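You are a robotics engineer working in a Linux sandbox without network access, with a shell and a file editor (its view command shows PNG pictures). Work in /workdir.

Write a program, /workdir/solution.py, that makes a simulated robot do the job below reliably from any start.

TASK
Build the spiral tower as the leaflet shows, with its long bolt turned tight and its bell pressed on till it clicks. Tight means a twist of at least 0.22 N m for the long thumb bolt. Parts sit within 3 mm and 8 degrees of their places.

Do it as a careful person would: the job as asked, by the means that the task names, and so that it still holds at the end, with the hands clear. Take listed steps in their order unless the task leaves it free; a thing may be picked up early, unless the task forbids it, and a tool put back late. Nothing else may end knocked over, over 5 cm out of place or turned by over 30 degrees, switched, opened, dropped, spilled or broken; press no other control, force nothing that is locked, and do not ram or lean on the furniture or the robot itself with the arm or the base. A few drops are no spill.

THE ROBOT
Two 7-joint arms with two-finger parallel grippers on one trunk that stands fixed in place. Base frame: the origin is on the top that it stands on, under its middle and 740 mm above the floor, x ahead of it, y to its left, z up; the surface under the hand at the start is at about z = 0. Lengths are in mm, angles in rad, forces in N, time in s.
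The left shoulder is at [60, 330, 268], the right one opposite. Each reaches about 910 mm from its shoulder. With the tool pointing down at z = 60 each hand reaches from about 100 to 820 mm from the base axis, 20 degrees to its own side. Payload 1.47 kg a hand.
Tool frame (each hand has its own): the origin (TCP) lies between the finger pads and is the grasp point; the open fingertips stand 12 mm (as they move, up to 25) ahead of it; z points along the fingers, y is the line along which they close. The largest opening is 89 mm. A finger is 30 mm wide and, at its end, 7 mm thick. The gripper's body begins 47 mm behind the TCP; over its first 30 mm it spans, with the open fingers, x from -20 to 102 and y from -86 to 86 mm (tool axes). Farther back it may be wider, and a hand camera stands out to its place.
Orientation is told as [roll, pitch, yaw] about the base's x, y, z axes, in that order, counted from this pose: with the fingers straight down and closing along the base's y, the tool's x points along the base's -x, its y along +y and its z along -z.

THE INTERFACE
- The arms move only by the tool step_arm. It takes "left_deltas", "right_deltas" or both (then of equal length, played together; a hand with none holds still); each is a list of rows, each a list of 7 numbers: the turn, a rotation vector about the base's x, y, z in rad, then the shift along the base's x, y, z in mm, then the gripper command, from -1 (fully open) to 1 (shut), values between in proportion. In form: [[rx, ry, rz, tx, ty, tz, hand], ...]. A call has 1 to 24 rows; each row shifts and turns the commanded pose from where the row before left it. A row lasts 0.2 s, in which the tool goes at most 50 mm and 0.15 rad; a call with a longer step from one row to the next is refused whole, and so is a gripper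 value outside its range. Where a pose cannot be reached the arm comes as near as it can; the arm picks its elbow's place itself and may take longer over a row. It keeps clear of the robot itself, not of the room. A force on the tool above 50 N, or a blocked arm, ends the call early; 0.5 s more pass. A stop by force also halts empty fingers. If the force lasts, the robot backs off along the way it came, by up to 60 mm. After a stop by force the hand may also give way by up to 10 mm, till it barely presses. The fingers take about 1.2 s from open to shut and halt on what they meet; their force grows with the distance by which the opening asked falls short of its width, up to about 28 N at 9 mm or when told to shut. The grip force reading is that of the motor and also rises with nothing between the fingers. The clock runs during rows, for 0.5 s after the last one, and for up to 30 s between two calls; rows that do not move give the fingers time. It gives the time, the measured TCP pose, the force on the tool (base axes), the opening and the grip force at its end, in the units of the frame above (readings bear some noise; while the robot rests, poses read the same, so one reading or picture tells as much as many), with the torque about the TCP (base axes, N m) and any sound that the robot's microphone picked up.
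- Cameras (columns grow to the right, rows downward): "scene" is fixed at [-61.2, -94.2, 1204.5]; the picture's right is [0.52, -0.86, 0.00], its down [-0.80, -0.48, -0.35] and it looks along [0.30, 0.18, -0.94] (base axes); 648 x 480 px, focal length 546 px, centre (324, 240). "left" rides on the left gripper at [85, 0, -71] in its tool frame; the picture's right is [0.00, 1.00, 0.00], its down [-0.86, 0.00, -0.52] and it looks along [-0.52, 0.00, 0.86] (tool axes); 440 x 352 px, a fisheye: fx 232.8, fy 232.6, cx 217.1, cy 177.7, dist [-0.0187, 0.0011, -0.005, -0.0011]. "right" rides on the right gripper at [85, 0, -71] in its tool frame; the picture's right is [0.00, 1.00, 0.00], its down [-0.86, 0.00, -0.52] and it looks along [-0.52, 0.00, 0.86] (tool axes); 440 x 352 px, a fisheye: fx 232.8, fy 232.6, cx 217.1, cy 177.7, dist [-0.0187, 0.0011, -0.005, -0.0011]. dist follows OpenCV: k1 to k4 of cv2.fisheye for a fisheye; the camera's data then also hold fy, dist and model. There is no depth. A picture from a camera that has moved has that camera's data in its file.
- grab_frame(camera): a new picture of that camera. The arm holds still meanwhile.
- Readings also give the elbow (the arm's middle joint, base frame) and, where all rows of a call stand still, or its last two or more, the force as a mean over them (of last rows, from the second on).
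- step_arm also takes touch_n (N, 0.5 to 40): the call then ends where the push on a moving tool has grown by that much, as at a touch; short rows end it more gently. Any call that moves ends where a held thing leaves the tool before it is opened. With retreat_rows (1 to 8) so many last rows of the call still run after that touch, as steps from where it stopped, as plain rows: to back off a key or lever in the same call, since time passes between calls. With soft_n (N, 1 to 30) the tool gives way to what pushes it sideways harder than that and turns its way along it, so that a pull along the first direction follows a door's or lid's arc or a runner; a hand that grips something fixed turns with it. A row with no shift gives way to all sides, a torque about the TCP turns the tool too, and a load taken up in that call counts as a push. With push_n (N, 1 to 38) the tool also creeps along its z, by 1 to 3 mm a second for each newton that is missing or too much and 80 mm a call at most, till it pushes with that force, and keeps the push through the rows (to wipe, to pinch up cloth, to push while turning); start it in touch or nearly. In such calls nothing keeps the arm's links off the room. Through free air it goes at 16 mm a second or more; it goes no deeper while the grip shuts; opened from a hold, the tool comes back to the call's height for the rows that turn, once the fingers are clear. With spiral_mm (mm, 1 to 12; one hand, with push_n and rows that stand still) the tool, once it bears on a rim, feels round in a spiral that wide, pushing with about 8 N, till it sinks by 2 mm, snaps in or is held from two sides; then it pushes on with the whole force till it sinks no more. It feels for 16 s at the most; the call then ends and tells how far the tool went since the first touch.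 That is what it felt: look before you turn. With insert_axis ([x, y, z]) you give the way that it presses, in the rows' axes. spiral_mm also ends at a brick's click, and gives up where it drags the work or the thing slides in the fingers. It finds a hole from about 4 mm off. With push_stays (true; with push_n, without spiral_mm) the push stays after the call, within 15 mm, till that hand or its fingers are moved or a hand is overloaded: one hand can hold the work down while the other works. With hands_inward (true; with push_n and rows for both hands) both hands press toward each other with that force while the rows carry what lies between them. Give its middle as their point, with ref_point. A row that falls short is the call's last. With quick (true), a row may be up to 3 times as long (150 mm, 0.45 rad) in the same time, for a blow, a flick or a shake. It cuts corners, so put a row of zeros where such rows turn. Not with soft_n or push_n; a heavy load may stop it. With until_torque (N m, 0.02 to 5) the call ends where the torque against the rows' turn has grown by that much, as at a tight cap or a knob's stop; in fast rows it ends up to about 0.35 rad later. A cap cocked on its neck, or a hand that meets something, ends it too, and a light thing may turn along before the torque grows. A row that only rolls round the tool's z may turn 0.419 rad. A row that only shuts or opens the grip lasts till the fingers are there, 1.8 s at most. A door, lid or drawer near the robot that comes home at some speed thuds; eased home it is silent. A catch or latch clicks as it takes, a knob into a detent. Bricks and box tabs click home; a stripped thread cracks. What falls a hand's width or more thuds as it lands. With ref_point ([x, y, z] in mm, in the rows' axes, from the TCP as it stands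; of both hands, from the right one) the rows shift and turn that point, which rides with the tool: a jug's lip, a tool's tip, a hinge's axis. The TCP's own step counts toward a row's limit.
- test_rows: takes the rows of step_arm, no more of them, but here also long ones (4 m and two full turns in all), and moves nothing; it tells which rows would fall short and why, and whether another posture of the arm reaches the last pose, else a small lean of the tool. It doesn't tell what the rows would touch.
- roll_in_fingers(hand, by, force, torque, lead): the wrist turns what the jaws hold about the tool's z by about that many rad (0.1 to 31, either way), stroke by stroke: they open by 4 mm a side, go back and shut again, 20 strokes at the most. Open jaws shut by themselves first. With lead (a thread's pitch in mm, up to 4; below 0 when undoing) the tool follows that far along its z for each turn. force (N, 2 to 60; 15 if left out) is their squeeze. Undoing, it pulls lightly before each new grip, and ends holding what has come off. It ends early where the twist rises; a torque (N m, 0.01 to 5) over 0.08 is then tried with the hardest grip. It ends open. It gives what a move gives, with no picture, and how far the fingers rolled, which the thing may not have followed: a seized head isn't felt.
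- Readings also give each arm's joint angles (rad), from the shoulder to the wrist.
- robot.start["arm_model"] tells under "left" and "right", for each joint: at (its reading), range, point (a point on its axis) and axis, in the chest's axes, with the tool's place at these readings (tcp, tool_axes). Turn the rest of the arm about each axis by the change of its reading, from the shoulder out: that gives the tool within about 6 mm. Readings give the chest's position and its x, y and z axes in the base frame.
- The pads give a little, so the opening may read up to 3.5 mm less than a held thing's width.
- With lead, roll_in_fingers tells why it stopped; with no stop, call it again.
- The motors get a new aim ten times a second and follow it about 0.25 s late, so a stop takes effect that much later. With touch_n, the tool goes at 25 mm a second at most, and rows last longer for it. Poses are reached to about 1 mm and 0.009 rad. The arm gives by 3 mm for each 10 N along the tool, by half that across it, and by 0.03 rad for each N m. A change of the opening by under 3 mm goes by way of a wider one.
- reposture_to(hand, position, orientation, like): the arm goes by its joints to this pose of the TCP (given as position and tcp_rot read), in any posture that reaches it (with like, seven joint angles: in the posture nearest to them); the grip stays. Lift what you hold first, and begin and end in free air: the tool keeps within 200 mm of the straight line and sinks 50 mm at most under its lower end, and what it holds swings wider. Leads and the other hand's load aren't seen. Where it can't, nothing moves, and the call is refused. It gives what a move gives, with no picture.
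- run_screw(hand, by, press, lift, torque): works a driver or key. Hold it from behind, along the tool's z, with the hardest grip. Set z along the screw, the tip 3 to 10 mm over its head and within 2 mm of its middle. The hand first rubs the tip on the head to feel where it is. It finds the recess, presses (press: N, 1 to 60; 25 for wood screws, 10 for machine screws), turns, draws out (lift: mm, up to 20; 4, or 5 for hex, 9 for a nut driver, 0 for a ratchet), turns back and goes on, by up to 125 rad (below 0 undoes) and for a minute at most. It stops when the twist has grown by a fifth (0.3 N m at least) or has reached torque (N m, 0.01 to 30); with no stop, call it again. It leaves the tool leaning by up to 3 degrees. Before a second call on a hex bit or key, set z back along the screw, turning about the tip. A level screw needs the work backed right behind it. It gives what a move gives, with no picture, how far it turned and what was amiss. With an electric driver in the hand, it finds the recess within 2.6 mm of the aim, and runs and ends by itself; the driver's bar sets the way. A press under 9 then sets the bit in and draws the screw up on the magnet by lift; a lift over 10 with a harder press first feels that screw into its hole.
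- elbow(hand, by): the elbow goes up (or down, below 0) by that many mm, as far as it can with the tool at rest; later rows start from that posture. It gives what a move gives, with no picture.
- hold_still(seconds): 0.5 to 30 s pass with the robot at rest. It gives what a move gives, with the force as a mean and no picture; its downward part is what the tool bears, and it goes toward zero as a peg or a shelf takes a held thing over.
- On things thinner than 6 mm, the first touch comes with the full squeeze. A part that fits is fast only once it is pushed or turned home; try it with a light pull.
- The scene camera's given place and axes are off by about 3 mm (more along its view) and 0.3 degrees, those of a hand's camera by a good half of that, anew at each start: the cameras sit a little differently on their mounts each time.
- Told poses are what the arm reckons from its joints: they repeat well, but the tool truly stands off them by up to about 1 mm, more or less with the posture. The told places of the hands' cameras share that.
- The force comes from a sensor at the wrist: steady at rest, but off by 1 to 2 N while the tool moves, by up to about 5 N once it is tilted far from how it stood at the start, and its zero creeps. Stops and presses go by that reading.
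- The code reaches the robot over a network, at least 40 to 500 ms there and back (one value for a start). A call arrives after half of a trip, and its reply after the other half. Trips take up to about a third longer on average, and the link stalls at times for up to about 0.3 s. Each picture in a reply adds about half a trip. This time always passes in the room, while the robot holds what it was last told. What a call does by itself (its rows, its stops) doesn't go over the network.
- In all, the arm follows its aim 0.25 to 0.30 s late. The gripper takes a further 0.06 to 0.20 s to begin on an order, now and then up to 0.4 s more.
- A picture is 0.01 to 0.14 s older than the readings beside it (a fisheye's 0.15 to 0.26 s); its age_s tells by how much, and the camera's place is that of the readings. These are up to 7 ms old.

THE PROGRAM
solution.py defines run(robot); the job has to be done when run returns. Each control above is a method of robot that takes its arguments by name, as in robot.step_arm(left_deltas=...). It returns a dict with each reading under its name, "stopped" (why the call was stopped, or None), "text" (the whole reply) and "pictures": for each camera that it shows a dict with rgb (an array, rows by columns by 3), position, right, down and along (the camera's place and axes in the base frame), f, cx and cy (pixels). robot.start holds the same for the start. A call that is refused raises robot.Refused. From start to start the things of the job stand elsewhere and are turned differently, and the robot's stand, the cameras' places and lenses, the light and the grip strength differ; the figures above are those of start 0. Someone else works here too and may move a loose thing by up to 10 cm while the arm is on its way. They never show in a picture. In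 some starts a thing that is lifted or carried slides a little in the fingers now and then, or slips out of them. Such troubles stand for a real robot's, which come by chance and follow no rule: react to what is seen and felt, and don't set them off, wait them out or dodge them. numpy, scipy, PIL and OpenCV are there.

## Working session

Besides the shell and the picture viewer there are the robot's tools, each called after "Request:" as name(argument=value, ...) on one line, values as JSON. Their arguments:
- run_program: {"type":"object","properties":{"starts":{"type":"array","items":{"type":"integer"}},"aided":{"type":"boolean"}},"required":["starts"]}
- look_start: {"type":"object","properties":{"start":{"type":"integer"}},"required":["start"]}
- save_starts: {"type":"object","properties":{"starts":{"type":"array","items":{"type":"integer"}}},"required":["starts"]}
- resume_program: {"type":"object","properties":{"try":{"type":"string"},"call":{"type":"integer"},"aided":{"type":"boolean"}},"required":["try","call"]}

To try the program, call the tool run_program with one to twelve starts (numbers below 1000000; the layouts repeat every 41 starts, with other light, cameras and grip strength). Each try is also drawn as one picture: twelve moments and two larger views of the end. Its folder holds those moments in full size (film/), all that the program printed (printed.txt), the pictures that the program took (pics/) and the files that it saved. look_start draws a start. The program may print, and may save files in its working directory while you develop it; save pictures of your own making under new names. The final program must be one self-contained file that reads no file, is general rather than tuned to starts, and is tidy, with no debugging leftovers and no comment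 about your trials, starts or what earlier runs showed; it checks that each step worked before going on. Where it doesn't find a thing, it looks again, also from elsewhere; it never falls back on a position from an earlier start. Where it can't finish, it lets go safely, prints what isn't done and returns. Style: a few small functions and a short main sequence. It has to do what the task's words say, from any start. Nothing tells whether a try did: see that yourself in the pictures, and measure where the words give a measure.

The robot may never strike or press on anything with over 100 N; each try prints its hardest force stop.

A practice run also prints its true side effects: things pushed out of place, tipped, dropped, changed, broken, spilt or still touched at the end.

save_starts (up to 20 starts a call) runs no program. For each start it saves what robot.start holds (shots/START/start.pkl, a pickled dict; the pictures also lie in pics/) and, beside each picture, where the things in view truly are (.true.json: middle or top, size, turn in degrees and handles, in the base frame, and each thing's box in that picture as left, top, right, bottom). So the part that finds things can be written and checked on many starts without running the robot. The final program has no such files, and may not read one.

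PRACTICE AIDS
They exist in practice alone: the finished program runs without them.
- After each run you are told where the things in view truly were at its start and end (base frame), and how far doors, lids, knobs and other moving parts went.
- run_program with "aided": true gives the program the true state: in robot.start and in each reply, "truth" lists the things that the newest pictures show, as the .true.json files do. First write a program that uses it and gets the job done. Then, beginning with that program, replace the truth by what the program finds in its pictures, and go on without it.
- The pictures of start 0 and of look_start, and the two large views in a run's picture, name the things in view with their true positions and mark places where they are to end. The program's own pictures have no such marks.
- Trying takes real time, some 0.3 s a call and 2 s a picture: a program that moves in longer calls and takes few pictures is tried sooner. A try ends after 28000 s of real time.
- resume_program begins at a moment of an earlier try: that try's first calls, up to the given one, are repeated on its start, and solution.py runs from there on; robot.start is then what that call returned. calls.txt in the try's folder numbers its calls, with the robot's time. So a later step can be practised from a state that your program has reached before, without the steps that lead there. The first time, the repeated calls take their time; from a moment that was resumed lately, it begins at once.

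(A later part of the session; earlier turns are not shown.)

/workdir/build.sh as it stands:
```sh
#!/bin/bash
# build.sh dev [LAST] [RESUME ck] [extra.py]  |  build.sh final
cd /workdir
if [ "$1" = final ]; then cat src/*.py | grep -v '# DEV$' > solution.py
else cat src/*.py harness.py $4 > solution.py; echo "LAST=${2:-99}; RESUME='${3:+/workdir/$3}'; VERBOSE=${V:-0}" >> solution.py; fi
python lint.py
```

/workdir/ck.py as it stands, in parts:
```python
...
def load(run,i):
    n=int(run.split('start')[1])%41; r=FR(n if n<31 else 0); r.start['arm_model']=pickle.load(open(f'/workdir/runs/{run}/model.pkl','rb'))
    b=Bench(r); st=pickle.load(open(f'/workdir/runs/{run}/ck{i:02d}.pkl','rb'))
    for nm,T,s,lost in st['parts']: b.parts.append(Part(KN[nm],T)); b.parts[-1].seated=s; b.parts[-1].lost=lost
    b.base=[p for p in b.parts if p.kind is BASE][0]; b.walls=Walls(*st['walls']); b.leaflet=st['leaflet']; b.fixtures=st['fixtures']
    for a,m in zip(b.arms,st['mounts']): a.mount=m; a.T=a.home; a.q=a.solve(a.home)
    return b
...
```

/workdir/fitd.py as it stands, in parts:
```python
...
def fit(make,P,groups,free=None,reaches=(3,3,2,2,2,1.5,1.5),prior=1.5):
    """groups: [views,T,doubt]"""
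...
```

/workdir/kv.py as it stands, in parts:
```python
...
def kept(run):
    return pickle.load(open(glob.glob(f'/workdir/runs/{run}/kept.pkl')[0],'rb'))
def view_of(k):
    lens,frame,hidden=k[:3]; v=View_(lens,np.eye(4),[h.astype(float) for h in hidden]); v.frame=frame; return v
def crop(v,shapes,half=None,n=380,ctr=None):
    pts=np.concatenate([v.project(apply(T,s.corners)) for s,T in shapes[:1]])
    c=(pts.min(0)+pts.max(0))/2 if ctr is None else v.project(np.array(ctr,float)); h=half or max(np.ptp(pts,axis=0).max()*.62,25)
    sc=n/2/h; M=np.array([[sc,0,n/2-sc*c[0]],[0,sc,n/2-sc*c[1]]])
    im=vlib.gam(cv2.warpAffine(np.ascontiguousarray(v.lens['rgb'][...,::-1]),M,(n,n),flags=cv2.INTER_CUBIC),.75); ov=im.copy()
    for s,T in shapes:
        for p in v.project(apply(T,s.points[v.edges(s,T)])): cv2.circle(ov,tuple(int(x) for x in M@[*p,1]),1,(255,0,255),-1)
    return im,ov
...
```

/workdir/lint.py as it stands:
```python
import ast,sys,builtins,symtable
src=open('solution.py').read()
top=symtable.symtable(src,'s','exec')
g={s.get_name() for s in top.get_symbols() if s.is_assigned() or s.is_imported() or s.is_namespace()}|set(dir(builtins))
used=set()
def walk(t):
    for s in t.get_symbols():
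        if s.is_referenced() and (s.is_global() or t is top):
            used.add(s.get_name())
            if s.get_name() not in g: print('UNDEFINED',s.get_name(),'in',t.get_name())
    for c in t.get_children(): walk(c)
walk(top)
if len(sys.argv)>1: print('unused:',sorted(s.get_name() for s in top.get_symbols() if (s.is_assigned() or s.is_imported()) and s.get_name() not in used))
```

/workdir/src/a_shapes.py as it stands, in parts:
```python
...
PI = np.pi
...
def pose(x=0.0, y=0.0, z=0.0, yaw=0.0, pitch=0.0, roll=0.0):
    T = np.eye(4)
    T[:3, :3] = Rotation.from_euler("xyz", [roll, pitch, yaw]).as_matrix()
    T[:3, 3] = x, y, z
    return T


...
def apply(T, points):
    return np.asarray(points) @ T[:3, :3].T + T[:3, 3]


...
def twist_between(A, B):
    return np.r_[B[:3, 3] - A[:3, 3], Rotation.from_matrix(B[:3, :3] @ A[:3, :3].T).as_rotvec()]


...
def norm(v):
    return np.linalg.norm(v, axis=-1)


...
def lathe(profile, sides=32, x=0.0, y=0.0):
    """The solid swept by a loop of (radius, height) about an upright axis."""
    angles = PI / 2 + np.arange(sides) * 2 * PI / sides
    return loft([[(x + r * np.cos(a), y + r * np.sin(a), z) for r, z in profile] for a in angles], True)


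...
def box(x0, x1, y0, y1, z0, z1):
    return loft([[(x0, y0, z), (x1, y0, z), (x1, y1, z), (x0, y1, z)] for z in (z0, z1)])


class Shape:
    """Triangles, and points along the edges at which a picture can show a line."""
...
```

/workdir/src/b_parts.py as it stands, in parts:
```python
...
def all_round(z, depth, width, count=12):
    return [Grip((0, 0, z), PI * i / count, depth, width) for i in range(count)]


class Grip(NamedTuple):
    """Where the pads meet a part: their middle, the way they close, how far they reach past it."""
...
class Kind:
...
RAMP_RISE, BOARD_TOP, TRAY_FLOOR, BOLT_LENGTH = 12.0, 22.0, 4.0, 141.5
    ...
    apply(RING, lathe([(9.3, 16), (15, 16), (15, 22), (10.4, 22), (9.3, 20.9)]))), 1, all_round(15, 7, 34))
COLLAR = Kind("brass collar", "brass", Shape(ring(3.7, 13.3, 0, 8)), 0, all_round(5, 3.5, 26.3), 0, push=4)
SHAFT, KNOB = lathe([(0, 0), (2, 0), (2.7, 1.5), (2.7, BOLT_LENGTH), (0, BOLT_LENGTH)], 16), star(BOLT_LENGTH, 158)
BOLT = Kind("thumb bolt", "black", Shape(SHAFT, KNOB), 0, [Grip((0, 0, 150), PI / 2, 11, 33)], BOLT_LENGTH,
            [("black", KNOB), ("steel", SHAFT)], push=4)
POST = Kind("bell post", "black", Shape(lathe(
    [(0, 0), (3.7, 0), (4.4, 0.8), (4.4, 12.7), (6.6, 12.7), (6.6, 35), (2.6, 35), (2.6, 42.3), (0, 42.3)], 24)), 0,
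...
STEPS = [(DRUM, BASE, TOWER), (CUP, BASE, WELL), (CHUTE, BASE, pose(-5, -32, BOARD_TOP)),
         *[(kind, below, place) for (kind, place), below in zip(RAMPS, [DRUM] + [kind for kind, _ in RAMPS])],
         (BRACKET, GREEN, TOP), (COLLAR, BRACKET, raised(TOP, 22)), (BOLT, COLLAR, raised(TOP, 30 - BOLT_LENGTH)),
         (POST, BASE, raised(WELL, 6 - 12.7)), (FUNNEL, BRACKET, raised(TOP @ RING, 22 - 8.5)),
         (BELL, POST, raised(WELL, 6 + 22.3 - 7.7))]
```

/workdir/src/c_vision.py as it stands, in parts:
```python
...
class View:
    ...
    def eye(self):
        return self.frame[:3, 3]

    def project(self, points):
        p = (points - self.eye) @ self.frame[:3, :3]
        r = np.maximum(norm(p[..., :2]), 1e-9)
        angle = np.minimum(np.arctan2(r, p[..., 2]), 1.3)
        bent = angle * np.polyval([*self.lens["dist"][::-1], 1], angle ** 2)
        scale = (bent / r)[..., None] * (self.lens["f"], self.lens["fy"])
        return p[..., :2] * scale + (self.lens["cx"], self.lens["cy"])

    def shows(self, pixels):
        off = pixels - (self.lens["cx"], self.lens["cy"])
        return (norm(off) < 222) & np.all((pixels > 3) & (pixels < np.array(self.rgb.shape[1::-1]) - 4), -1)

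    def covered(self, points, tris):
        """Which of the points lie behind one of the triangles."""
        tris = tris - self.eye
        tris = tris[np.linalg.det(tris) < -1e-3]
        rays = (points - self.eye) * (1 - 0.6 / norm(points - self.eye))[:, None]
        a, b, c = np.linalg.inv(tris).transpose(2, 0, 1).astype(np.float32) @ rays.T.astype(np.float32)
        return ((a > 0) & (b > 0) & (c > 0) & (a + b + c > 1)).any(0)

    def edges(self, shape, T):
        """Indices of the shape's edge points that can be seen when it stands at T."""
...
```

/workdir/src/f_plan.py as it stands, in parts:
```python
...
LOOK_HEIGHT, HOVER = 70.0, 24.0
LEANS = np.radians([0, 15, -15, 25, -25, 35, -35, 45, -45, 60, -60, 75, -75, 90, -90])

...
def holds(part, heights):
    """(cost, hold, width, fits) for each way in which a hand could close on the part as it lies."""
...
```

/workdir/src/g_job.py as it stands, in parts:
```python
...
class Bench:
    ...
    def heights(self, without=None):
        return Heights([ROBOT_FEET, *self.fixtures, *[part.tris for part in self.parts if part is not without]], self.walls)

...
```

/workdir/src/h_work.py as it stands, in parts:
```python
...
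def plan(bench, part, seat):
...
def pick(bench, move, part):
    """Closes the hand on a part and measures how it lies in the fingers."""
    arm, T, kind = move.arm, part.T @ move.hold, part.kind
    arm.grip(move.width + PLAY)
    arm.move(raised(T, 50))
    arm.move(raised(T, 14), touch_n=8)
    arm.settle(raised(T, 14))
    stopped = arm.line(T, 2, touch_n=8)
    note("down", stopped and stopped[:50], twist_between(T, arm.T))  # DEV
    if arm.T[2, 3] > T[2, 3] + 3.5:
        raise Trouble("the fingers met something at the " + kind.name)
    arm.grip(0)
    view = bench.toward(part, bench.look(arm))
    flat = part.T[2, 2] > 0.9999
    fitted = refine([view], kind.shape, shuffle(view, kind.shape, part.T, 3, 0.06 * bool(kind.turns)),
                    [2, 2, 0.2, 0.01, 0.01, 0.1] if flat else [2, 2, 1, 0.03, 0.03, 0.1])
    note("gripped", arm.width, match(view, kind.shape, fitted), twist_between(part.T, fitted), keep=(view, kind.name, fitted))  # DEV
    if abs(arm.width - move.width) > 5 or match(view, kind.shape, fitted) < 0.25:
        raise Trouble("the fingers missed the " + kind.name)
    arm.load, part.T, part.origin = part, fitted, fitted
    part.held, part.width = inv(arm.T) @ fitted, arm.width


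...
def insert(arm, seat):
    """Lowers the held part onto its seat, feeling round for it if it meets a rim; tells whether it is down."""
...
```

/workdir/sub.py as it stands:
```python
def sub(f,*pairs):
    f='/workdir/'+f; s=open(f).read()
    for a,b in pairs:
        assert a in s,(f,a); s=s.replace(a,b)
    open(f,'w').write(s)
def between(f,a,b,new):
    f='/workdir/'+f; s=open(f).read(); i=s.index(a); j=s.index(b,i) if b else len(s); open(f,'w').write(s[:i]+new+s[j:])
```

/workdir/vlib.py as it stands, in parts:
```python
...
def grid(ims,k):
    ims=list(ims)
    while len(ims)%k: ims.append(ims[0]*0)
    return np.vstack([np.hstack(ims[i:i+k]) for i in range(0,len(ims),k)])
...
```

View /workdir/tmp/h.png

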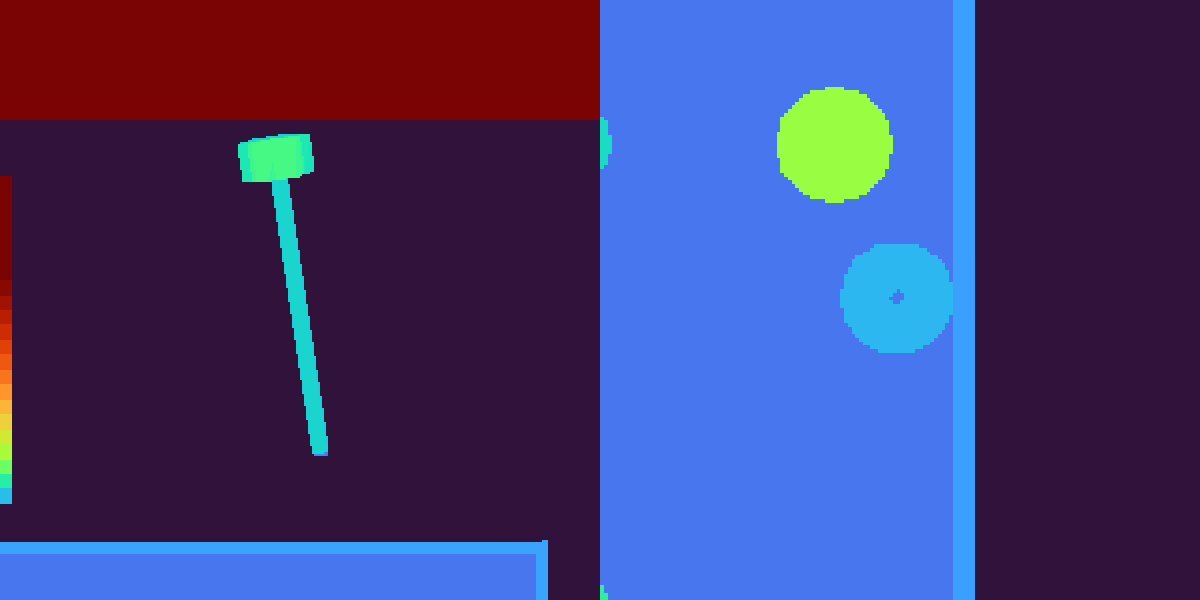

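```bash
cd /workdir; for s in 2 12; do echo "--- $s"; grep -v -e '^  File' -e '^    ' runs/013_start$s/log.txt | grep -e 'in hand' -e '===' -e TROUBLE -e 'left the tool' -e 'heard' -e refound -e plan | cut -c1-190 | head -40; done
```

```text
--- 2
59 82/133 === step 0 foot drum
59 82/134 plan right 1.22 True [ 0.    0.   33.94] [-0. -0. -1.] [328.65 -72.74  22.08]
63 110/151 plan right 0.71 True [ 0.   -0.   33.94] [-0. -0. -1.] [328.65 -72.74  22.08]
76 126/167 in hand 39.1 0.68 [ 0.12 -0.26  0.32  0.    0.   -0.01] #2
85 136/178 === step 1 catch cup
85 136/178 plan right 1.6 True [ 0.   -0.   22.86] [ 0. -0. -1.] [376.73  25.66  21.88]
89 142/184 plan right 0.95 True [-0.    0.   22.86] [-0.  0. -1.] [376.73  25.66  21.88]
105 160/210 in hand 68.4 0.7 [-0.07 -0.09 -0.42 -0.01 -0.   -0.  ] #7
111 167/221 === step 2 chute
111 167/221 plan right 0.98 True [-3.   -0.   39.98] [ 0.  0. -1.] [374.88 -39.1   21.99]
115 172/229 plan right 0.32 True [-3.    0.   39.98] [ 0.  0. -1.] [374.88 -39.1   21.99]
127 186/251 in hand 20.9 0.55 [-0.09 -0.29  0.83  0.   -0.01 -0.01] #12
133 193/264 === step 3 green ramp
133 193/264 plan right 1.21 True [ 0.   -0.   37.16] [-0.  0. -1.] [328.96 -72.35  46.09]
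137 198/272 plan right 0.55 True [-0.   -0.   37.16] [ 0. -0. -1.] [328.96 -72.35  46.09]
149 212/297 in hand 22.0 0.56 [-0.05 -0.21  0.48  0.    0.   -0.01] #17
155 220/313 === step 4 white ramp
155 220/313 plan left 0.98 True [ 0.   -0.   37.16] [-0.  0. -1.] [328.91 -72.81  58.1 ]
160 227/323 plan left 0.33 True [-0.    0.   37.17] [ 0. -0. -1.] [328.91 -72.81  58.1 ]
173 243/351 in hand 22.0 0.64 [ 0.44 -0.68  0.55 -0.    0.    0.  ] #22
181 252/370 === step 5 green ramp
181 252/371 plan left 3.19 False [ 5.07  2.93 40.2 ] [ 0.22  0.13 -0.97] [ 377.19 -211.43    3.98]
185 257/377 plan left 2.54 False [ 5.07  2.93 40.2 ] [ 0.22  0.13 -0.97] [ 376.93 -211.49    3.98]
201 276/406 in hand 22.0 0.68 [ 1.   -1.6   0.92 -0.02 -0.02  0.  ] #27
205 282/416 plan right 0.98 True [ 0.    0.   37.16] [ 0.  0. -1.] [329.04 -72.15  70.09]
210 290/426 plan right 0.33 True [-0.    0.   37.17] [-0.  0. -1.] [329.04 -72.15  70.09]
225 306/450 in hand 22.0 0.6 [ 0.02  0.24  0.54 -0.    0.   -0.01] #30
233 315/470 === step 6 white ramp
233 315/470 plan left 1.03 True [ 0.    0.   37.16] [ 0. -0. -1.] [328.73 -72.77  82.08]
238 323/480 plan left 0.35 True [ 0.   -0.   37.16] [-0. -0. -1.] [328.73 -72.77  82.08]
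253 341/507 in hand 22.0 0.51 [-0.22  0.07  0.74 -0.    0.   -0.  ] #35
262 351/532 === step 7 green ramp
262 351/532 plan left 0.99 True [-0.   -0.   37.16] [ 0. -0. -1.] [329.42 -71.77  94.08]
266 359/541 plan left 0.35 True [-0.   -0.   37.17] [ 0.  0. -1.] [329.42 -71.77  94.08]
276 376/567   > reposture_to ['stopped (left hand): the held thing left the tool; the commanded pose is now the measured one']
276 376/567 TROUBLE stopped (left hand): the held thing left the tool; the commanded pose is now the measured one
284 388/583 refound green ramp [ 319.55 -147.9    21.97] [ 0.03 -1.    0.  ]
284 388/583 TROUBLE no grip suits the green ramp
286 392/585 TROUBLE no grip suits the green ramp
288 394/587 TROUBLE no grip suits the green ramp
--- 12
60 95/147 === step 0 foot drum
60 95/147 plan left 1.31 True [-0.   -0.   33.94] [-0. -0. -1.] [ 316.14 -161.92   21.88]
65 128/167 plan left 0.65 True [ 0.   -0.   33.94] [ 0.  0. -1.] [ 316.14 -161.92   21.88]
77 143/181 in hand 39.6 0.59 [ 0.1  -0.1   0.08 -0.   -0.01  0.01] #2
87 168/229 TROUBLE the foot drum does not sit on its seat
89 171/232 plan right 1.05 True [ 0.    0.   33.94] [-0. -0. -1.] [ 316.61 -162.01   21.92]
95 179/245 plan right 0.61 True [ 0.    0.   33.94] [-0.  0. -1.] [ 316.61 -162.01   21.92]
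110 197/273 in hand 40.0 0.6 [ 0.38 -0.16 -0.36  0.   -0.    0.  ] #7
119 208/290 === step 1 catch cup
119 208/291 plan right 3.47 False [-0.64  0.64 24.61] [-0.3   0.3  -0.91] [ 352. -308.    0.]
123 214/299 plan right 2.8 False [-0.64  0.64 24.61] [-0.3   0.3  -0.91] [ 352. -308.    0.]
139 234/330 in hand 66.8 0.71 [0.37 0.1  0.02 0.   0.   0.  ] #12
143 242/342 plan right 1.33 True [ 0.    0.   22.86] [ 0.  0. -1.] [ 414.89 -199.44   21.97]
148 248/351 plan right 0.72 True [-0.    0.   22.86] [-0. -0. -1.] [ 414.89 -199.44   21.97]
164 268/377 in hand 68.8 0.76 [-0.   -0.01 -0.01 -0.    0.    0.  ] #15
170 276/391 === step 2 chute
170 276/391 plan right 2.32 False [ 0.    4.05 42.1 ] [ 0.   -0.26 -0.97] [ 351.02 -280.19    0.  ]
174 282/399 plan right 1.69 False [ 0.    4.05 42.1 ] [ 0.   -0.26 -0.97] [ 351.02 -280.19    0.  ]
189 301/428 in hand 64.8 0.71 [ 0.17 -0.39  0.5  -0.01 -0.   -0.  ] #20
193 308/438 plan left 1.25 True [-3.    0.   39.98] [ 0.  0. -1.] [ 349.58 -203.02   21.93]
198 316/449 plan left 0.57 True [-3.   -0.   39.98] [-0.  0. -1.] [ 349.58 -203.02   21.93]
214 338/479 in hand 20.9 0.5 [ 0.06 -0.18  0.48  0.02  0.01  0.  ] #23
221 347/494 === step 3 green ramp
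221 347/494 plan right 1.07 True [-0.    0.   37.16] [-0. -0. -1.] [ 312.07 -160.74   45.91]
227 356/505 plan right 0.46 True [-0.    0.   37.17] [ 0.  0. -1.] [ 312.07 -160.74   45.91]
239 373/530 in hand 22.0 0.62 [ 0.31  0.07  0.51 -0.   -0.    0.01] #28
248 385/552 === step 4 white ramp
248 385/552 plan right 1.04 True [-0.    0.   37.16] [-0.  0. -1.] [ 312.23 -160.45   57.91]
252 390/559 plan right 0.37 True [-0.   -0.   37.17] [ 0.  0. -1.] [ 312.23 -160.45   57.91]
267 411/590 in hand 22.0 0.63 [ 0.03 -0.57  0.78 -0.01  0.   -0.  ] #33
273 419/607 === step 5 green ramp
273 419/607 plan right 1.17 True [-0.   -0.   37.17] [ 0. -0. -1.] [ 312.   -160.23   69.89]
277 425/614 plan right 0.5 True [-0.   -0.   37.17] [-0.  0. -1.] [ 312.   -160.23   69.89]
289 444/644 in hand 22.0 0.58 [-0.91  0.04  1.15  0.01  0.02  0.  ] #38
297 454/666 === step 6 white ramp
297 454/666 plan left 1.09 True [-0.   -0.   37.16] [-0.  0. -1.] [ 312.01 -160.05   81.88]
302 464/678 plan left 0.41 True [-0.   -0.   37.17] [-0.  0. -1.] [ 312.01 -160.05   81.88]
317 487/711 in hand 22.0 0.64 [ 0.62 -0.09  0.33  0.   -0.   -0.  ] #43
323 495/729 === step 7 green ramp
323 495/729 plan right 1.04 True [ 0.   -0.   37.16] [-0.  0. -1.] [ 312.68 -160.19   93.88]
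```

```bash
cd /workdir; grep -v -e '^  File' -e '^    ' runs/013_start2/log.txt | sed -n '/=== step 7/,$p' | cut -c1-260 | head -22;  grep -v -e '^  File' -e '^    ' runs/013_start12/log.txt | sed -n '/=== step 7/,$p' | cut -c1-260 | head -22; sed -n '268,280p' runs/013_start2/calls.txt | cut -c1-300; ls runs/013_start2 runs/013_start2/film; tail -3 runs/013_start2/printed.txt | cut -c1-300
```

```text
262 351/532 === step 7 green ramp
262 351/532 plan left 0.99 True [-0.   -0.   37.16] [ 0. -0. -1.] [329.42 -71.77  94.08]
266 359/541 locate green ramp [0.73 0.69] [362.18 278.49   4.01] [-0.27 -0.08  0.01 -0.    0.   -0.03] #38
266 359/541 plan left 0.35 True [-0.   -0.   37.17] [ 0.  0. -1.] [329.42 -71.77  94.08]
271 366/548 down None [-0.29 -0.29  0.03  0.01 -0.    0.  ]
274 369/554 gripped 22.0 0.65 [-0.53 -0.06  0.18 -0.    0.01  0.01] #39
276 376/567   > reposture_to ['stopped (left hand): the held thing left the tool; the commanded pose is now the measured one']
276 376/567 TROUBLE stopped (left hand): the held thing left the tool; the commanded pose is now the measured one
279 379/570 green []
284 388/583 green [('green r', 325, -158, 20), ('green r', 330, -154, 18)]
284 388/583 refound green ramp [ 319.55 -147.9    21.97] [ 0.03 -1.    0.  ]
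284 388/583 TROUBLE no grip suits the green ramp
286 392/585 TROUBLE no grip suits the green ramp
288 394/587 TROUBLE no grip suits the green ramp
290 396/589 TROUBLE no grip suits the green ramp
292 398/592 TROUBLE no grip suits the green ramp
294 400/593 Traceback (most recent call last):
<run_path>.Trouble: no grip suits the green ramp

323 495/729 === step 7 green ramp
323 495/729 plan right 1.04 True [ 0.   -0.   37.16] [-0.  0. -1.] [ 312.68 -160.19   93.88]
328 504/739 locate green ramp [0.72 0.68] [ 314.69 -419.2     4.01] [-0.1   0.15  0.01 -0.    0.    0.01] #46
328 504/739 plan right 0.36 True [-0.   -0.   37.17] [ 0.  0. -1.] [ 312.68 -160.19   93.88]
336 515/750 down None [-0.3  -0.2   0.23 -0.   -0.    0.  ]
339 518/755 gripped 22.0 0.59 [-0.73  0.18  0.26  0.    0.01 -0.01] #47
343 523/763 in hand 22.0 0.57 [ 0.28  0.16  0.17 -0.   -0.   -0.  ] #48
343 523/763 base 0.74 470 [-0.68  0.03  0.08]
343 523/763 aim 0.6 510 [ 0.6  -0.71  1.  ] #49
345 527/772 insert None [ 0.6   0.97  0.15  0.   -0.    0.  ] [-2.8, -2.0, 11.7]
349 532/778 after [0.65 0.47 0.31] [ 0.48  0.65  0.5  -0.    0.01  0.  ] #50
349 532/778 === step 8 white ramp
349 532/779 plan right 1.17 True [ 0.   -0.   37.17] [-0.  0. -1.] [ 311.97 -160.22  105.88]
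353 540/787 locate white ramp [0.71 0.67] [209.04 188.61   4.01] [-0.94  0.42  0.01 -0.   -0.    0.  ] #51
353 540/787 plan right 0.5 True [ 0.   -0.   37.16] [ 0. -0. -1.] [ 311.97 -160.22  105.88]
358 548/795 down None [-0.04  0.29 -0.37 -0.   -0.    0.  ]
361 551/799 gripped 22.0 0.67 [ 0.53 -0.05  0.48  0.   -0.01  0.  ] #52
365 555/806 in hand 22.0 0.61 [ 0.18 -0.28  0.89 -0.01 -0.   -0.  ] #53
365 555/806 base 0.76 299 [-0.05 -0.03 -0.01]
365 555/806 aim 0.3 171 [0.13 0.43 0.25] #54
367 560/818 insert None [ 1.03  0.07  1.   -0.   -0.    0.  ] [-2.1, -1.5, 10.8]
371 564/826 after [0.68 0.48 0.32] [ 0.81 -0.22  0.82 -0.01 -0.01  0.01] #55
268 361.6 s step_arm
269 363.7 s step_arm
270 364.5 s step_arm
271 366.5 s step_arm
272 367.9 s step_arm
273 368.8 s step_arm
274 368.8 s grab_frame
275 370.2 s step_arm
276 375.7 s reposture_to
277 376.7 s step_arm
278 377.7 s step_arm
279 378.8 s step_arm
280 382.1 s reposture_to
runs/013_start2:
calls.txt
ck00.pkl
ck01.pkl
ck02.pkl
ck03.pkl
ck04.pkl
ck05.pkl
ck06.pkl
ck07.pkl
film
film.png
kept.pkl
log.txt
model.pkl
pics
printed.txt
solution.py

runs/013_start2/film:
00_0s.png
01_18s.png
02_51s.png
03_74s.png
04_116s.png
05_136s.png
06_169s.png
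07_200s.png
08_238s.png
09_278s.png
10_348s.png
11_400s.png
FAILED step 7 Trouble('no grip suits the green ramp')
```

```bash
cd /workdir; grep -v -e '^  File' -e '^    ' runs/013_start12/log.txt | sed -n '/=== step 9/,$p' | cut -c1-260 | head -16; for r in runs/01[0-2]*; do grep -h -B3 -e 'left the tool' -e thud $r/log.txt | cut -c1-150 | sed "s|^|$r |"; done
```

```text
371 564/826 === step 9 green ramp
371 564/826 plan left 1.01 True [-0.   -0.   37.16] [-0. -0. -1.] [ 311.91 -160.23  117.87]
376 572/834 locate green ramp [0.67 0.64] [517.2  266.5    0.01] [-0.89  1.16  0.01 -0.    0.    0.  ] #56
376 572/834 plan left 0.34 True [-0.   -0.   37.17] [-0. -0. -1.] [ 311.91 -160.23  117.87]
384 584/843 down None [ 0.2  -0.11  2.43 -0.   -0.    0.  ]
387 586/848 gripped 22.0 0.63 [ 1.05  0.21  0.35 -0.01  0.01  0.01] #57
389 591/852   > reposture_to ['heard: thud']
390 592/854   > step_arm ['stopped in row 1 (left hand): the held thing left the tool; the commanded pose is now the measured one']
391 592/855 TROUBLE the green ramp has slipped out
394 596/858 green []
399 604/869 green [('green r', 442, -7, 58), ('green r', 442, -8, 52), ('green r', 420, -32, 16)]
399 604/869 refound green ramp [460.19  -3.49  22.81] [ 0.07 -0.08 -0.99]
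399 604/869 TROUBLE no grip suits the green ramp
401 608/873 TROUBLE no grip suits the green ramp
403 611/874 TROUBLE no grip suits the green ramp
405 613/876 TROUBLE no grip suits the green ramp
```

View /workdir/runs/013_start2/film/11_400s.png

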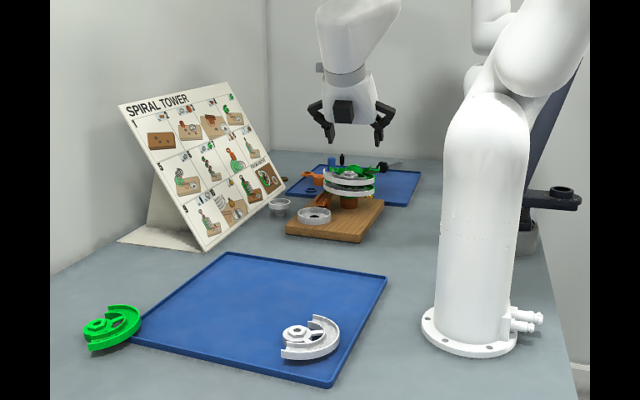

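```bash
cd /workdir; python - <<'E'
from sub import *
sub('src/b_parts.py',("all_round(5, 3.5, 26.3), 0, push=4","all_round(7.2, 5.7, 26.3), 0, push=4"),
("""BOLT = Kind("thumb bolt", "black", Shape(SHAFT, KNOB), 0, [Grip((0, 0, 150), PI / 2, 11, 33)], BOLT_LENGTH,
""","""BOLT = Kind("thumb bolt", "black", Shape(SHAFT, KNOB), 0,
            [Grip((0, 0, 150), PI / 2, 11, 33), *[Grip((0, 0, z), PI / 2, 7, 5.4, False) for z in (110, 90, 70)]], BOLT_LENGTH,
"""))
sub('src/h_work.py',("twist_between(T, arm.T))  # DEV","twist_between(T, arm.T), arm.reply[arm.side + '_contact_force'])  # DEV"))
E
cat > tmp/t1.py <<'E'
import sys; sys.path.insert(0,'/workdir')
from ck import *
os.environ['DBG']='1'
for run,i in (('013_start14',12),('013_start25',11),('013_start25',12)):
    b=load(run,min(i,11) if '25' in run else i); k,_,place=STEPS[i]; p=[p for p in b.parts if p.kind is k][0]
    print([(round(float(c),2),bool(f)) for c,_,_,f in holds(p,b.heights())][:12]); t=time.time()
    try: plan(b,p,b.base.T@place)
    except Trouble as e: print(e)
    print(time.time()-t)
E
OMP_NUM_THREADS=1 python tmp/t1.py
```

```text
[(0.68, False), (0.68, False)]
plan left 3.592836735767508 False [17.64  0.   70.  ] [-1.  0. -0.] [ 261.7  -181.69    6.55]
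0.47370219230651855
[(2.59, False), (2.59, False), (1.26, True), (2.59, False), (2.59, False), (1.26, True), (2.59, False), (2.59, False), (2.59, False), (2.59, False), (2.59, False), (2.59, False)]
plan right 2.6050001319056113 True [ 0.    0.   29.93] [-0. -0. -1.] [339.64  72.02 151.95]
0.13541936874389648
[(3.22, False), (0.96, False), (0.34, False), (0.18, False), (1.8, True), (0.96, False), (0.34, False), (0.18, False), (3.54, False), (1.49, False), (0.84, False), (0.68, False)]
plan right 1.6860950332866638 False [ 13.49  -0.   150.  ] [-1.  0. -0.] [463.04 -17.97   2.55]
0.2701590061187744
```

```bash
cd /workdir; python - <<'E'
from sub import *
sub('src/f_plan.py',("LEANS = np.radians([0, 15, -15, 25, -25, 35, -35, 45, -45, 60, -60, 75, -75, 90, -90])",
"LEANS = np.radians([0, 180, *[side * lean for lean in (15, 25, 35, *range(45, 180, 15)) for side in (1, -1)]])"))
E
./build.sh dev 99 runs/013_start25/ck11.pkl
```

```text
(no output)
```

Request:
resume_program(try="013_start25", call=418)

```text
start 25: the program ran to its end; ended at 759 s after 165 calls; force stops 0; side effects: none; picture: runs/014_start25/film.png
truly, at the start (base frame, mm): spiral tower base middle [298.0, 76.0, 14.0], turned -166.0 degrees; foot drum middle [191.0, -285.0, 15.0], turned 149.0 degrees; catch cup middle [270.0, -479.0, 8.0], turned 147.0 degrees; run-out chute middle [477.0, -29.0, 17.0], turned 30.0 degrees; spiral ramp middle [248.0, 292.0, 15.0], turned 97.0 degrees; spiral ramp middle [344.0, 446.0, 15.0], turned 2.0 degrees; spiral ramp middle [333.0, -144.0, 16.0], turned -73.0 degrees; spiral ramp middle [455.0, 314.0, 15.0], turned 4.0 degrees; spiral ramp middle [441.0, 454.0, 15.0], turned 7.0 degrees; spiral ramp middle [170.0, 436.0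, 12.0], turned -74.0 degrees; spiral ramp middle [359.0, 304.0, 15.0], turned 3.0 degrees; funnel bracket middle [295.0, -354.0, 15.0], turned -59.0 degrees; brass collar middle [425.0, -387.0, 8.0], turned 163.0 degrees; ball funnel middle [475.0, 44.0, 16.0], turned 97.0 degrees; bell post middle [628.0, -274.0, 22.0], turned -68.0 degrees; long thumb bolt middle [403.0, -264.0, 13.0], turned -66.0 degrees
truly, at the end (base frame, mm): spiral tower base middle [297.0, 75.0, 14.0], turned -166.0 degrees; foot drum middle [339.0, 72.0, 37.0], turned 134.0 degrees; catch cup middle [231.0, 92.0, 30.0], turned -109.0 degrees; run-out chute middle [293.0, 107.0, 39.0], turned -165.0 degrees; spiral ramp middle [356.0, 77.0, 57.0], turned -165.0 degrees; spiral ramp middle [322.0, 68.0, 93.0], turned 15.0 degrees; spiral ramp middle [357.0, 77.0, 81.0], turned -165.0 degrees; spiral ramp middle [322.0, 68.0, 69.0], turned 15.0 degrees; spiral ramp middle [356.0, 78.0, 129.0], turned -164.0 degrees; spiral ramp middle [322.0, 68.0, 117.0], turned 15.0 degrees; spiral ramp middle [356.0, 77.0, 105.0], turned -165.0 degrees; funnel bracket middle [355.0, 58.0, 140.0], turned -164.0 degrees; brass collar middle [444.0, -409.0, 8.0], turned 153.0 degrees; ball funnel middle [475.0, 44.0, 16.0], turned 97.0 degrees; bell post middle [628.0, -274.0, 22.0], turned -68.0 degrees; long thumb bolt middle [411.0, -284.0, 13.0], turned -66.0 degrees
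FAILED step 11 Trouble('could not get hold of the brass collar')
```

```bash
cd /workdir; ./lg 014_start25 | head -24
```

```text
418 0/0 === step 11 brass collar
418 0/0 plan right 2.61 True [ 0.    0.   29.93] [-0. -0. -1.] [339.64  72.02 151.95]
423 567/9 locate brass collar [0.73 0.69] [ 425.01 -387.73    4.  ] [-1.09 -0.04 -0.   -0.   -0.   -0.01] #0
423 567/9 plan right 1.95 True [ 0.   -0.   29.93] [-0.  0. -1.] [339.64  72.02 151.95]
431 577/18 down None [ 0.39 -0.37  0.17  0.   -0.    0.01] [-1.2, -0.2, 2.8]
434 579/23 gripped 0.0 0.57 [ 0.35 -3.4  -0.02 -0.    0.   -0.02] #1
434 579/23 TROUBLE the fingers missed the brass collar
437 583/30 plan right 3.53 True [ 0.   -0.   29.93] [-0.  0. -1.] [339.64  72.02 151.95]
442 591/39 locate brass collar [0.72 0.69] [ 426.46 -391.01    4.  ] [ 1.45 -3.28  0.   -0.   -0.    0.01] #2
442 591/39 plan right 2.89 True [ 0.   -0.   29.93] [ 0. -0. -1.] [339.64  72.02 151.95]
450 602/48 down None [-0.36  0.21  0.37 -0.01  0.    0.  ] [-1.5, 0.0, 2.1]
453 604/53 gripped 0.0 0.4 [ 3.51 -4.28  0.    0.   -0.    0.  ] #3
453 604/53 TROUBLE the fingers missed the brass collar
456 607/60 plan right 4.41 True [ 0.   -0.   29.93] [ 0. -0. -1.] [339.64  72.02 151.95]
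461 616/69 locate brass collar [0.71 0.68] [ 428.98 -398.45    4.  ] [ 2.51 -7.43 -0.   -0.   -0.    0.01] #4
461 616/69 plan right 3.07 True [ 0.    0.   26.34] [ 0.  0. -1.] [339.64  72.02 151.95]
469 626/78 down None [ 0.62 -1.05  3.46 -0.01  0.   -0.  ] [-3.4, -2.0, 7.2]
472 628/83 gripped 0.0 0.16 [ 2.16 -1.1  -0.   -0.   -0.    0.  ] #5
472 628/83 TROUBLE the fingers missed the brass collar
475 631/89 plan right 4.48 True [ 0.    0.   26.34] [ 0.  0. -1.] [339.64  72.02 151.95]
480 640/98 locate brass collar [0.72 0.68] [ 433.42 -403.55    4.  ] [ 4.45 -5.1   0.    0.    0.    0.  ] #6
480 640/98 plan right 4.16 True [ 0.   -0.   26.34] [ 0. -0. -1.] [339.64  72.02 151.95]
484 643/102 locate brass collar [0.7  0.67] [ 433.55 -403.33    4.  ] [ 0.12  0.22 -0.   -0.    0.   -0.01] #7
484 643/103 plan right 3.54 True [ 0.    0.   26.34] [-0. -0. -1.] [339.64  72.02 151.95]
```

```bash
cd /workdir; OMP_NUM_THREADS=1 python kv.py 014_start25 0 1 3 5 half=60
```

```text
(no output)
```

View /workdir/tmp/k.png

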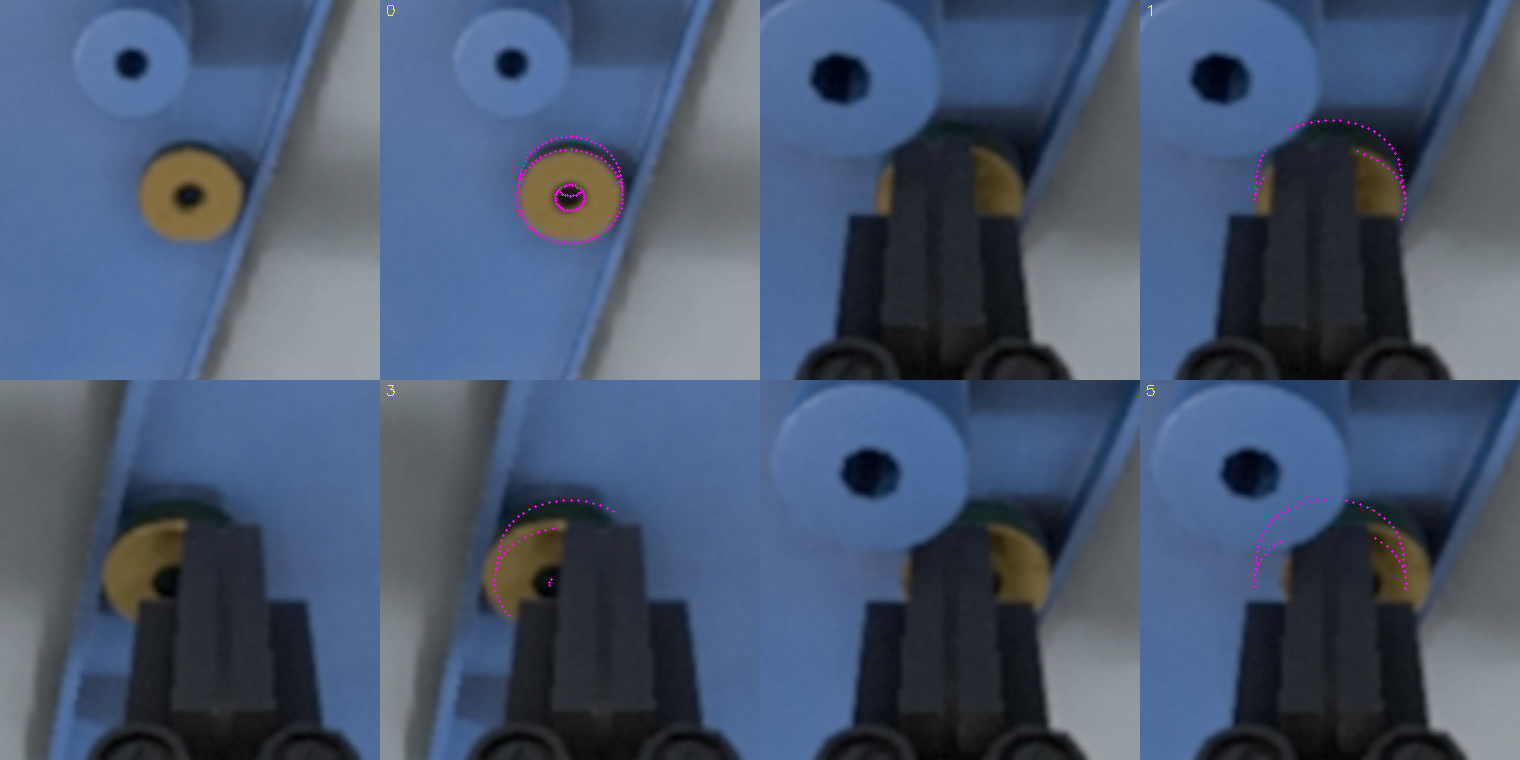

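```bash
cd /workdir; cat fitd.py; ./lg 013_start25 | grep -e 'tray ' -e mount -e locate -e gripped | cut -c1-130 | head -14; ./lg 013_start14 | grep  -e locate -e gripped | cut -c1-130 | tail -6
```

```text
"""parametric dimension fit over groups of views (each group shares one pose)"""
from kv import *
def mnt(t): return nudged(np.eye(4),np.array(t)/[1,1,1,57,57,57])
MR,ML=mnt([1.82,.62,2.31,-.04,.34,.14]),mnt([.86,.28,-2.7,-.21,.12,.07])
def handview(c,M,w=89):
    v=View_(c,M); cam=np.eye(4); cam[:3,:3]=np.array([[0,1,0],[-.857,0,-.515],[-.515,0,.857]]).T; cam[:3,3]=CAMERA
    v.hidden=[hand_tris(v.told@inv(cam),w)]; return v
def fit(make,P,groups,free=None,reaches=(3,3,2,2,2,1.5,1.5),prior=1.5):
    """groups: [views,T,doubt]"""
    names=list(free or P); P=dict(P); P0=dict(P)
    for reach in reaches:
        s=make(**P); n=len(names); H=np.zeros((n+6*len(groups),)*2); b=np.zeros(len(H))
        D=[]
        for k in names:
            s2=make(**{**P,k:P[k]+.01})
            D.append((s2.points-s.points)/.01 if s2.points.shape==s.points.shape else None)
            if D[-1] is None or abs(D[-1]).max()>20:
                from scipy.spatial import cKDTree
                D[-1]=(s2.points[cKDTree(s2.points).query(s.points)[1]]-s.points)/.01; D[-1][norm(D[-1])>5]=0
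        for i,k in enumerate(names): H[i,i]+=1/prior**2; b[i]+=(P0[k]-P[k])/prior**2
        for g,G in enumerate(groups):
            views,T,doubt=G[:3]; sl=slice(n+6*g,n+6*g+6)
            if len(G)<4: G.append(T.copy())
            H[sl,sl]+=np.diag(1/np.square(doubt)); b[sl]+=twist_between(T,G[3])/np.square(doubt)
            for v in views:
                idx=v.edges(s,T); p,sl_,gap,w=v.equations(s,T,reach); J=np.zeros((len(p),len(H)))
                for i in range(n): J[:,i]=np.sum(sl_*(D[i][idx]@T[:3,:3].T),1)
                J[:,sl]=np.c_[sl_,np.cross(p-T[:3,3],sl_)]
                H+=J.T@(J*w[:,None]); b+=J.T@(w*gap)
        x=np.linalg.solve(H,b)
        for i,k in enumerate(names): P[k]+=x[i]
        for g,G in enumerate(groups): G[1]=nudged(G[1],x[n+6*g:n+6*g+6])
    sd=np.sqrt(np.diag(np.linalg.inv(H)))
    s=make(**P); print({k:f'{P[k]:.1f}±{sd[i]:.1f}' for i,k in enumerate(names)},[np.round(np.mean([match(v,s,G[1]) for v in G[0]]),2).item() for G in groups])
    return s
def show(s,groups,n=8):
    return [crop(v,[(s,G[1])],n=260)[1] for G in groups for v in G[0]][:n]
V5=pickle.load(open('/workdir/runs/005_start2/views.pkl','rb')); V6=pickle.load(open('/workdir/runs/006_start2/views.pkl','rb'))
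def side(i,shape,grip_z):
    """group for a side view of a held part"""
    _,c,p,R,w=V6[i]; Th=np.eye(4); Th[:3,3]=p; Th[:3,:3]=R
    v=View_(c,ML,[hand_tris(Th,w)]); best=None
    for yaw in np.arange(12)*PI/36:
        T=Th@inv(pose(0,0,grip_z,yaw)@DOWN); T=shuffle(v,shape,T,9,0,np.array([UP,[1,0,0]])); T=refine([v],shape,T,[2,1,3,.02,.02,.1]); m=match(v,shape,T)
        if best is None or m>best[0]: best=m,T
    return [[v],best[1],[2,.7,3,.02,.02,.2]]
42 62/75 mount left [ 2.03 -1.47 -1.68 -0.17  0.22  0.09] [297.25  75.97  -0.03] -2.9 [0.75 0.8  0.77 0.76]
55 80/96 mount right [ 0.1  -0.15 -0.86  0.02 -0.06 -0.06] [298.39  75.1   -0.07] -2.9 [0.78 0.73 0.75 0.77]
55 80/100 tray [ 368.11 -260.83] -0.0
55 80/100 tray [352.18 373.26] 0.1
59 109/145 locate foot drum [0.63 0.6 ] [ 191.5  -285.16   -0.  ] [-1.07  0.63 -0.   -0.   -0.    0.07] #0
63 113/150 locate foot drum [0.65 0.62] [ 191.51 -285.51    0.  ] [ 0.02 -0.34  0.01 -0.   -0.    0.02] #1
74 126/164 gripped 40.0 0.51 [-0.21 -0.95  0.04 -0.   -0.    0.  ] #2
88 146/183 locate foot drum [0.71 0.68] [381.12 -25.18   0.  ] [ 1.12  2.82  0.   -0.    0.    0.  ] #4
99 159/198 gripped 39.6 0.62 [-0.85 -0.98  0.04 -0.01 -0.   -0.  ] #5
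115 179/227 locate catch cup [0.83 0.79] [ 269.9  -479.12   -0.02] [-0.86  0.41 -0.02  0.   -0.    0.  ] #9
125 190/243 gripped 67.1 0.73 [-0.8  -0.22  0.03 -0.    0.01  0.  ] #10
141 213/282 locate chute [0.7  0.66] [476.58 -29.04  -0.  ] [-0.33  0.47 -0.   -0.    0.   -0.01] #14
149 223/296 gripped 20.9 0.6 [ 0.05  0.15  0.03  0.   -0.    0.01] #15
169 254/355 locate green ramp [0.72 0.68] [246.66 308.23   4.  ] [ 1.41 -0.66  0.   -0.   -0.   -0.01] #19
475 702/993 locate brass collar [0.78 0.76] [ 432.43 -254.65    4.  ] [ 0.58  1.04 -0.   -0.    0.   -0.  ] #70
481 710/1000 locate brass collar [0.73 0.69] [ 431.73 -255.44    4.  ] [-0.7  -0.8   0.   -0.    0.   -0.01] #71
486 718/1007 locate brass collar [0.76 0.72] [ 432.32 -254.47    4.  ] [ 0.59  0.98 -0.    0.    0.   -0.  ] #72
497 733/1021 gripped 26.9 0.66 [-0.13 -0.42 -0.03  0.   -0.   -0.01] #73
511 754/1042 locate brass collar [0.74 0.72] [ 378.52 -112.98    4.  ] [-1.48 -0.98 -0.   -0.   -0.    0.  ] #75
522 768/1053 gripped 25.2 0.72 [-0.97  0.32 -0.07  0.   -0.   -0.  ] #76
```

```bash
cd /workdir; cat > tmp/t2.py <<'E'
import sys; sys.path.insert(0,'/workdir')
from fitd import *
def tray(L,W,rim,th,x1,y1,r1,h1,x2,y2,r2,h2,x3,y3,r3,h3):
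    return Shape(*[box(x,x+th,-W,W,0,rim) for x in (-L,L-th)],*[box(-L+th,L-th,y,y+th,0,rim) for y in (-W,W-th)],
      *[lathe([(0,4),(r,4),(r,h),(0,h)],24,x,y) for x,y,r,h in ((x1,y1,r1,h1),(x2,y2,r2,h2),(x3,y3,r3,h3))],spacing=2)
P=dict(L=150,W=146,rim=9.5,th=3,x1=99,y1=104,r1=13,h1=9,x2=99,y2=-38,r2=9,h2=16,x3=99,y3=-110,r3=12,h3=47)
ims=[]
for run,T in (('013_start25',pose(368.1,-260.8)),('013_start14',pose(308,-164.3))):
    K=kept(run); vs=[view_of(k) for k in K]
    vs=[v for v in vs if v.eye[2]<260 and len(v.edges(tray(**P),T))>250][:24]
    G=[[vs,T,[2,2,.1,1e-3,1e-3,.02]]]; print(len(vs))
    s=fit(tray,P,G,reaches=(6,5,4,4,3,3,2,2,2),prior=3)
    for c in ((99,104,10),(99,-38,10),(99,-110,25)):
        c=apply(G[0][1],c); v=min([v for v in vs if v.shows(v.project(c)) and not v.covered(c[None],v.hidden[0])[0]],key=lambda v:norm(v.eye-c))
        ims.append(crop(v,[(s,G[0][1])],half=55,n=330,ctr=c)[1])
cv2.imwrite('tmp/k.png',vlib.grid(ims,3))
E
OMP_NUM_THREADS=1 python tmp/t2.py
```

```text
24
{'L': '149.3±0.0', 'W': '145.6±0.0', 'rim': '8.1±0.1', 'th': '2.5±0.0', 'x1': '97.9±0.2', 'y1': '104.1±0.2', 'r1': '11.9±0.1', 'h1': '7.7±0.2', 'x2': '99.0±0.2', 'y2': '-40.1±0.5', 'r2': '9.3±0.2', 'h2': '12.2±0.3', 'x3': '99.4±0.2', 'y3': '-106.0±0.8', 'r3': '10.5±0.2', 'h3': '39.3±0.6'} [0.71]
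24
{'L': '149.7±0.1', 'W': '145.5±0.1', 'rim': '8.2±0.1', 'th': '1.6±0.0', 'x1': '98.2±0.1', 'y1': '103.8±0.1', 'r1': '12.7±0.1', 'h1': '8.5±0.2', 'x2': '100.3±0.4', 'y2': '-40.2±0.6', 'r2': '9.7±0.3', 'h2': '13.4±0.6', 'x3': '98.8±0.6', 'y3': '-108.8±0.5', 'r3': '12.8±0.2', 'h3': '48.4±0.9'} [0.76]
```

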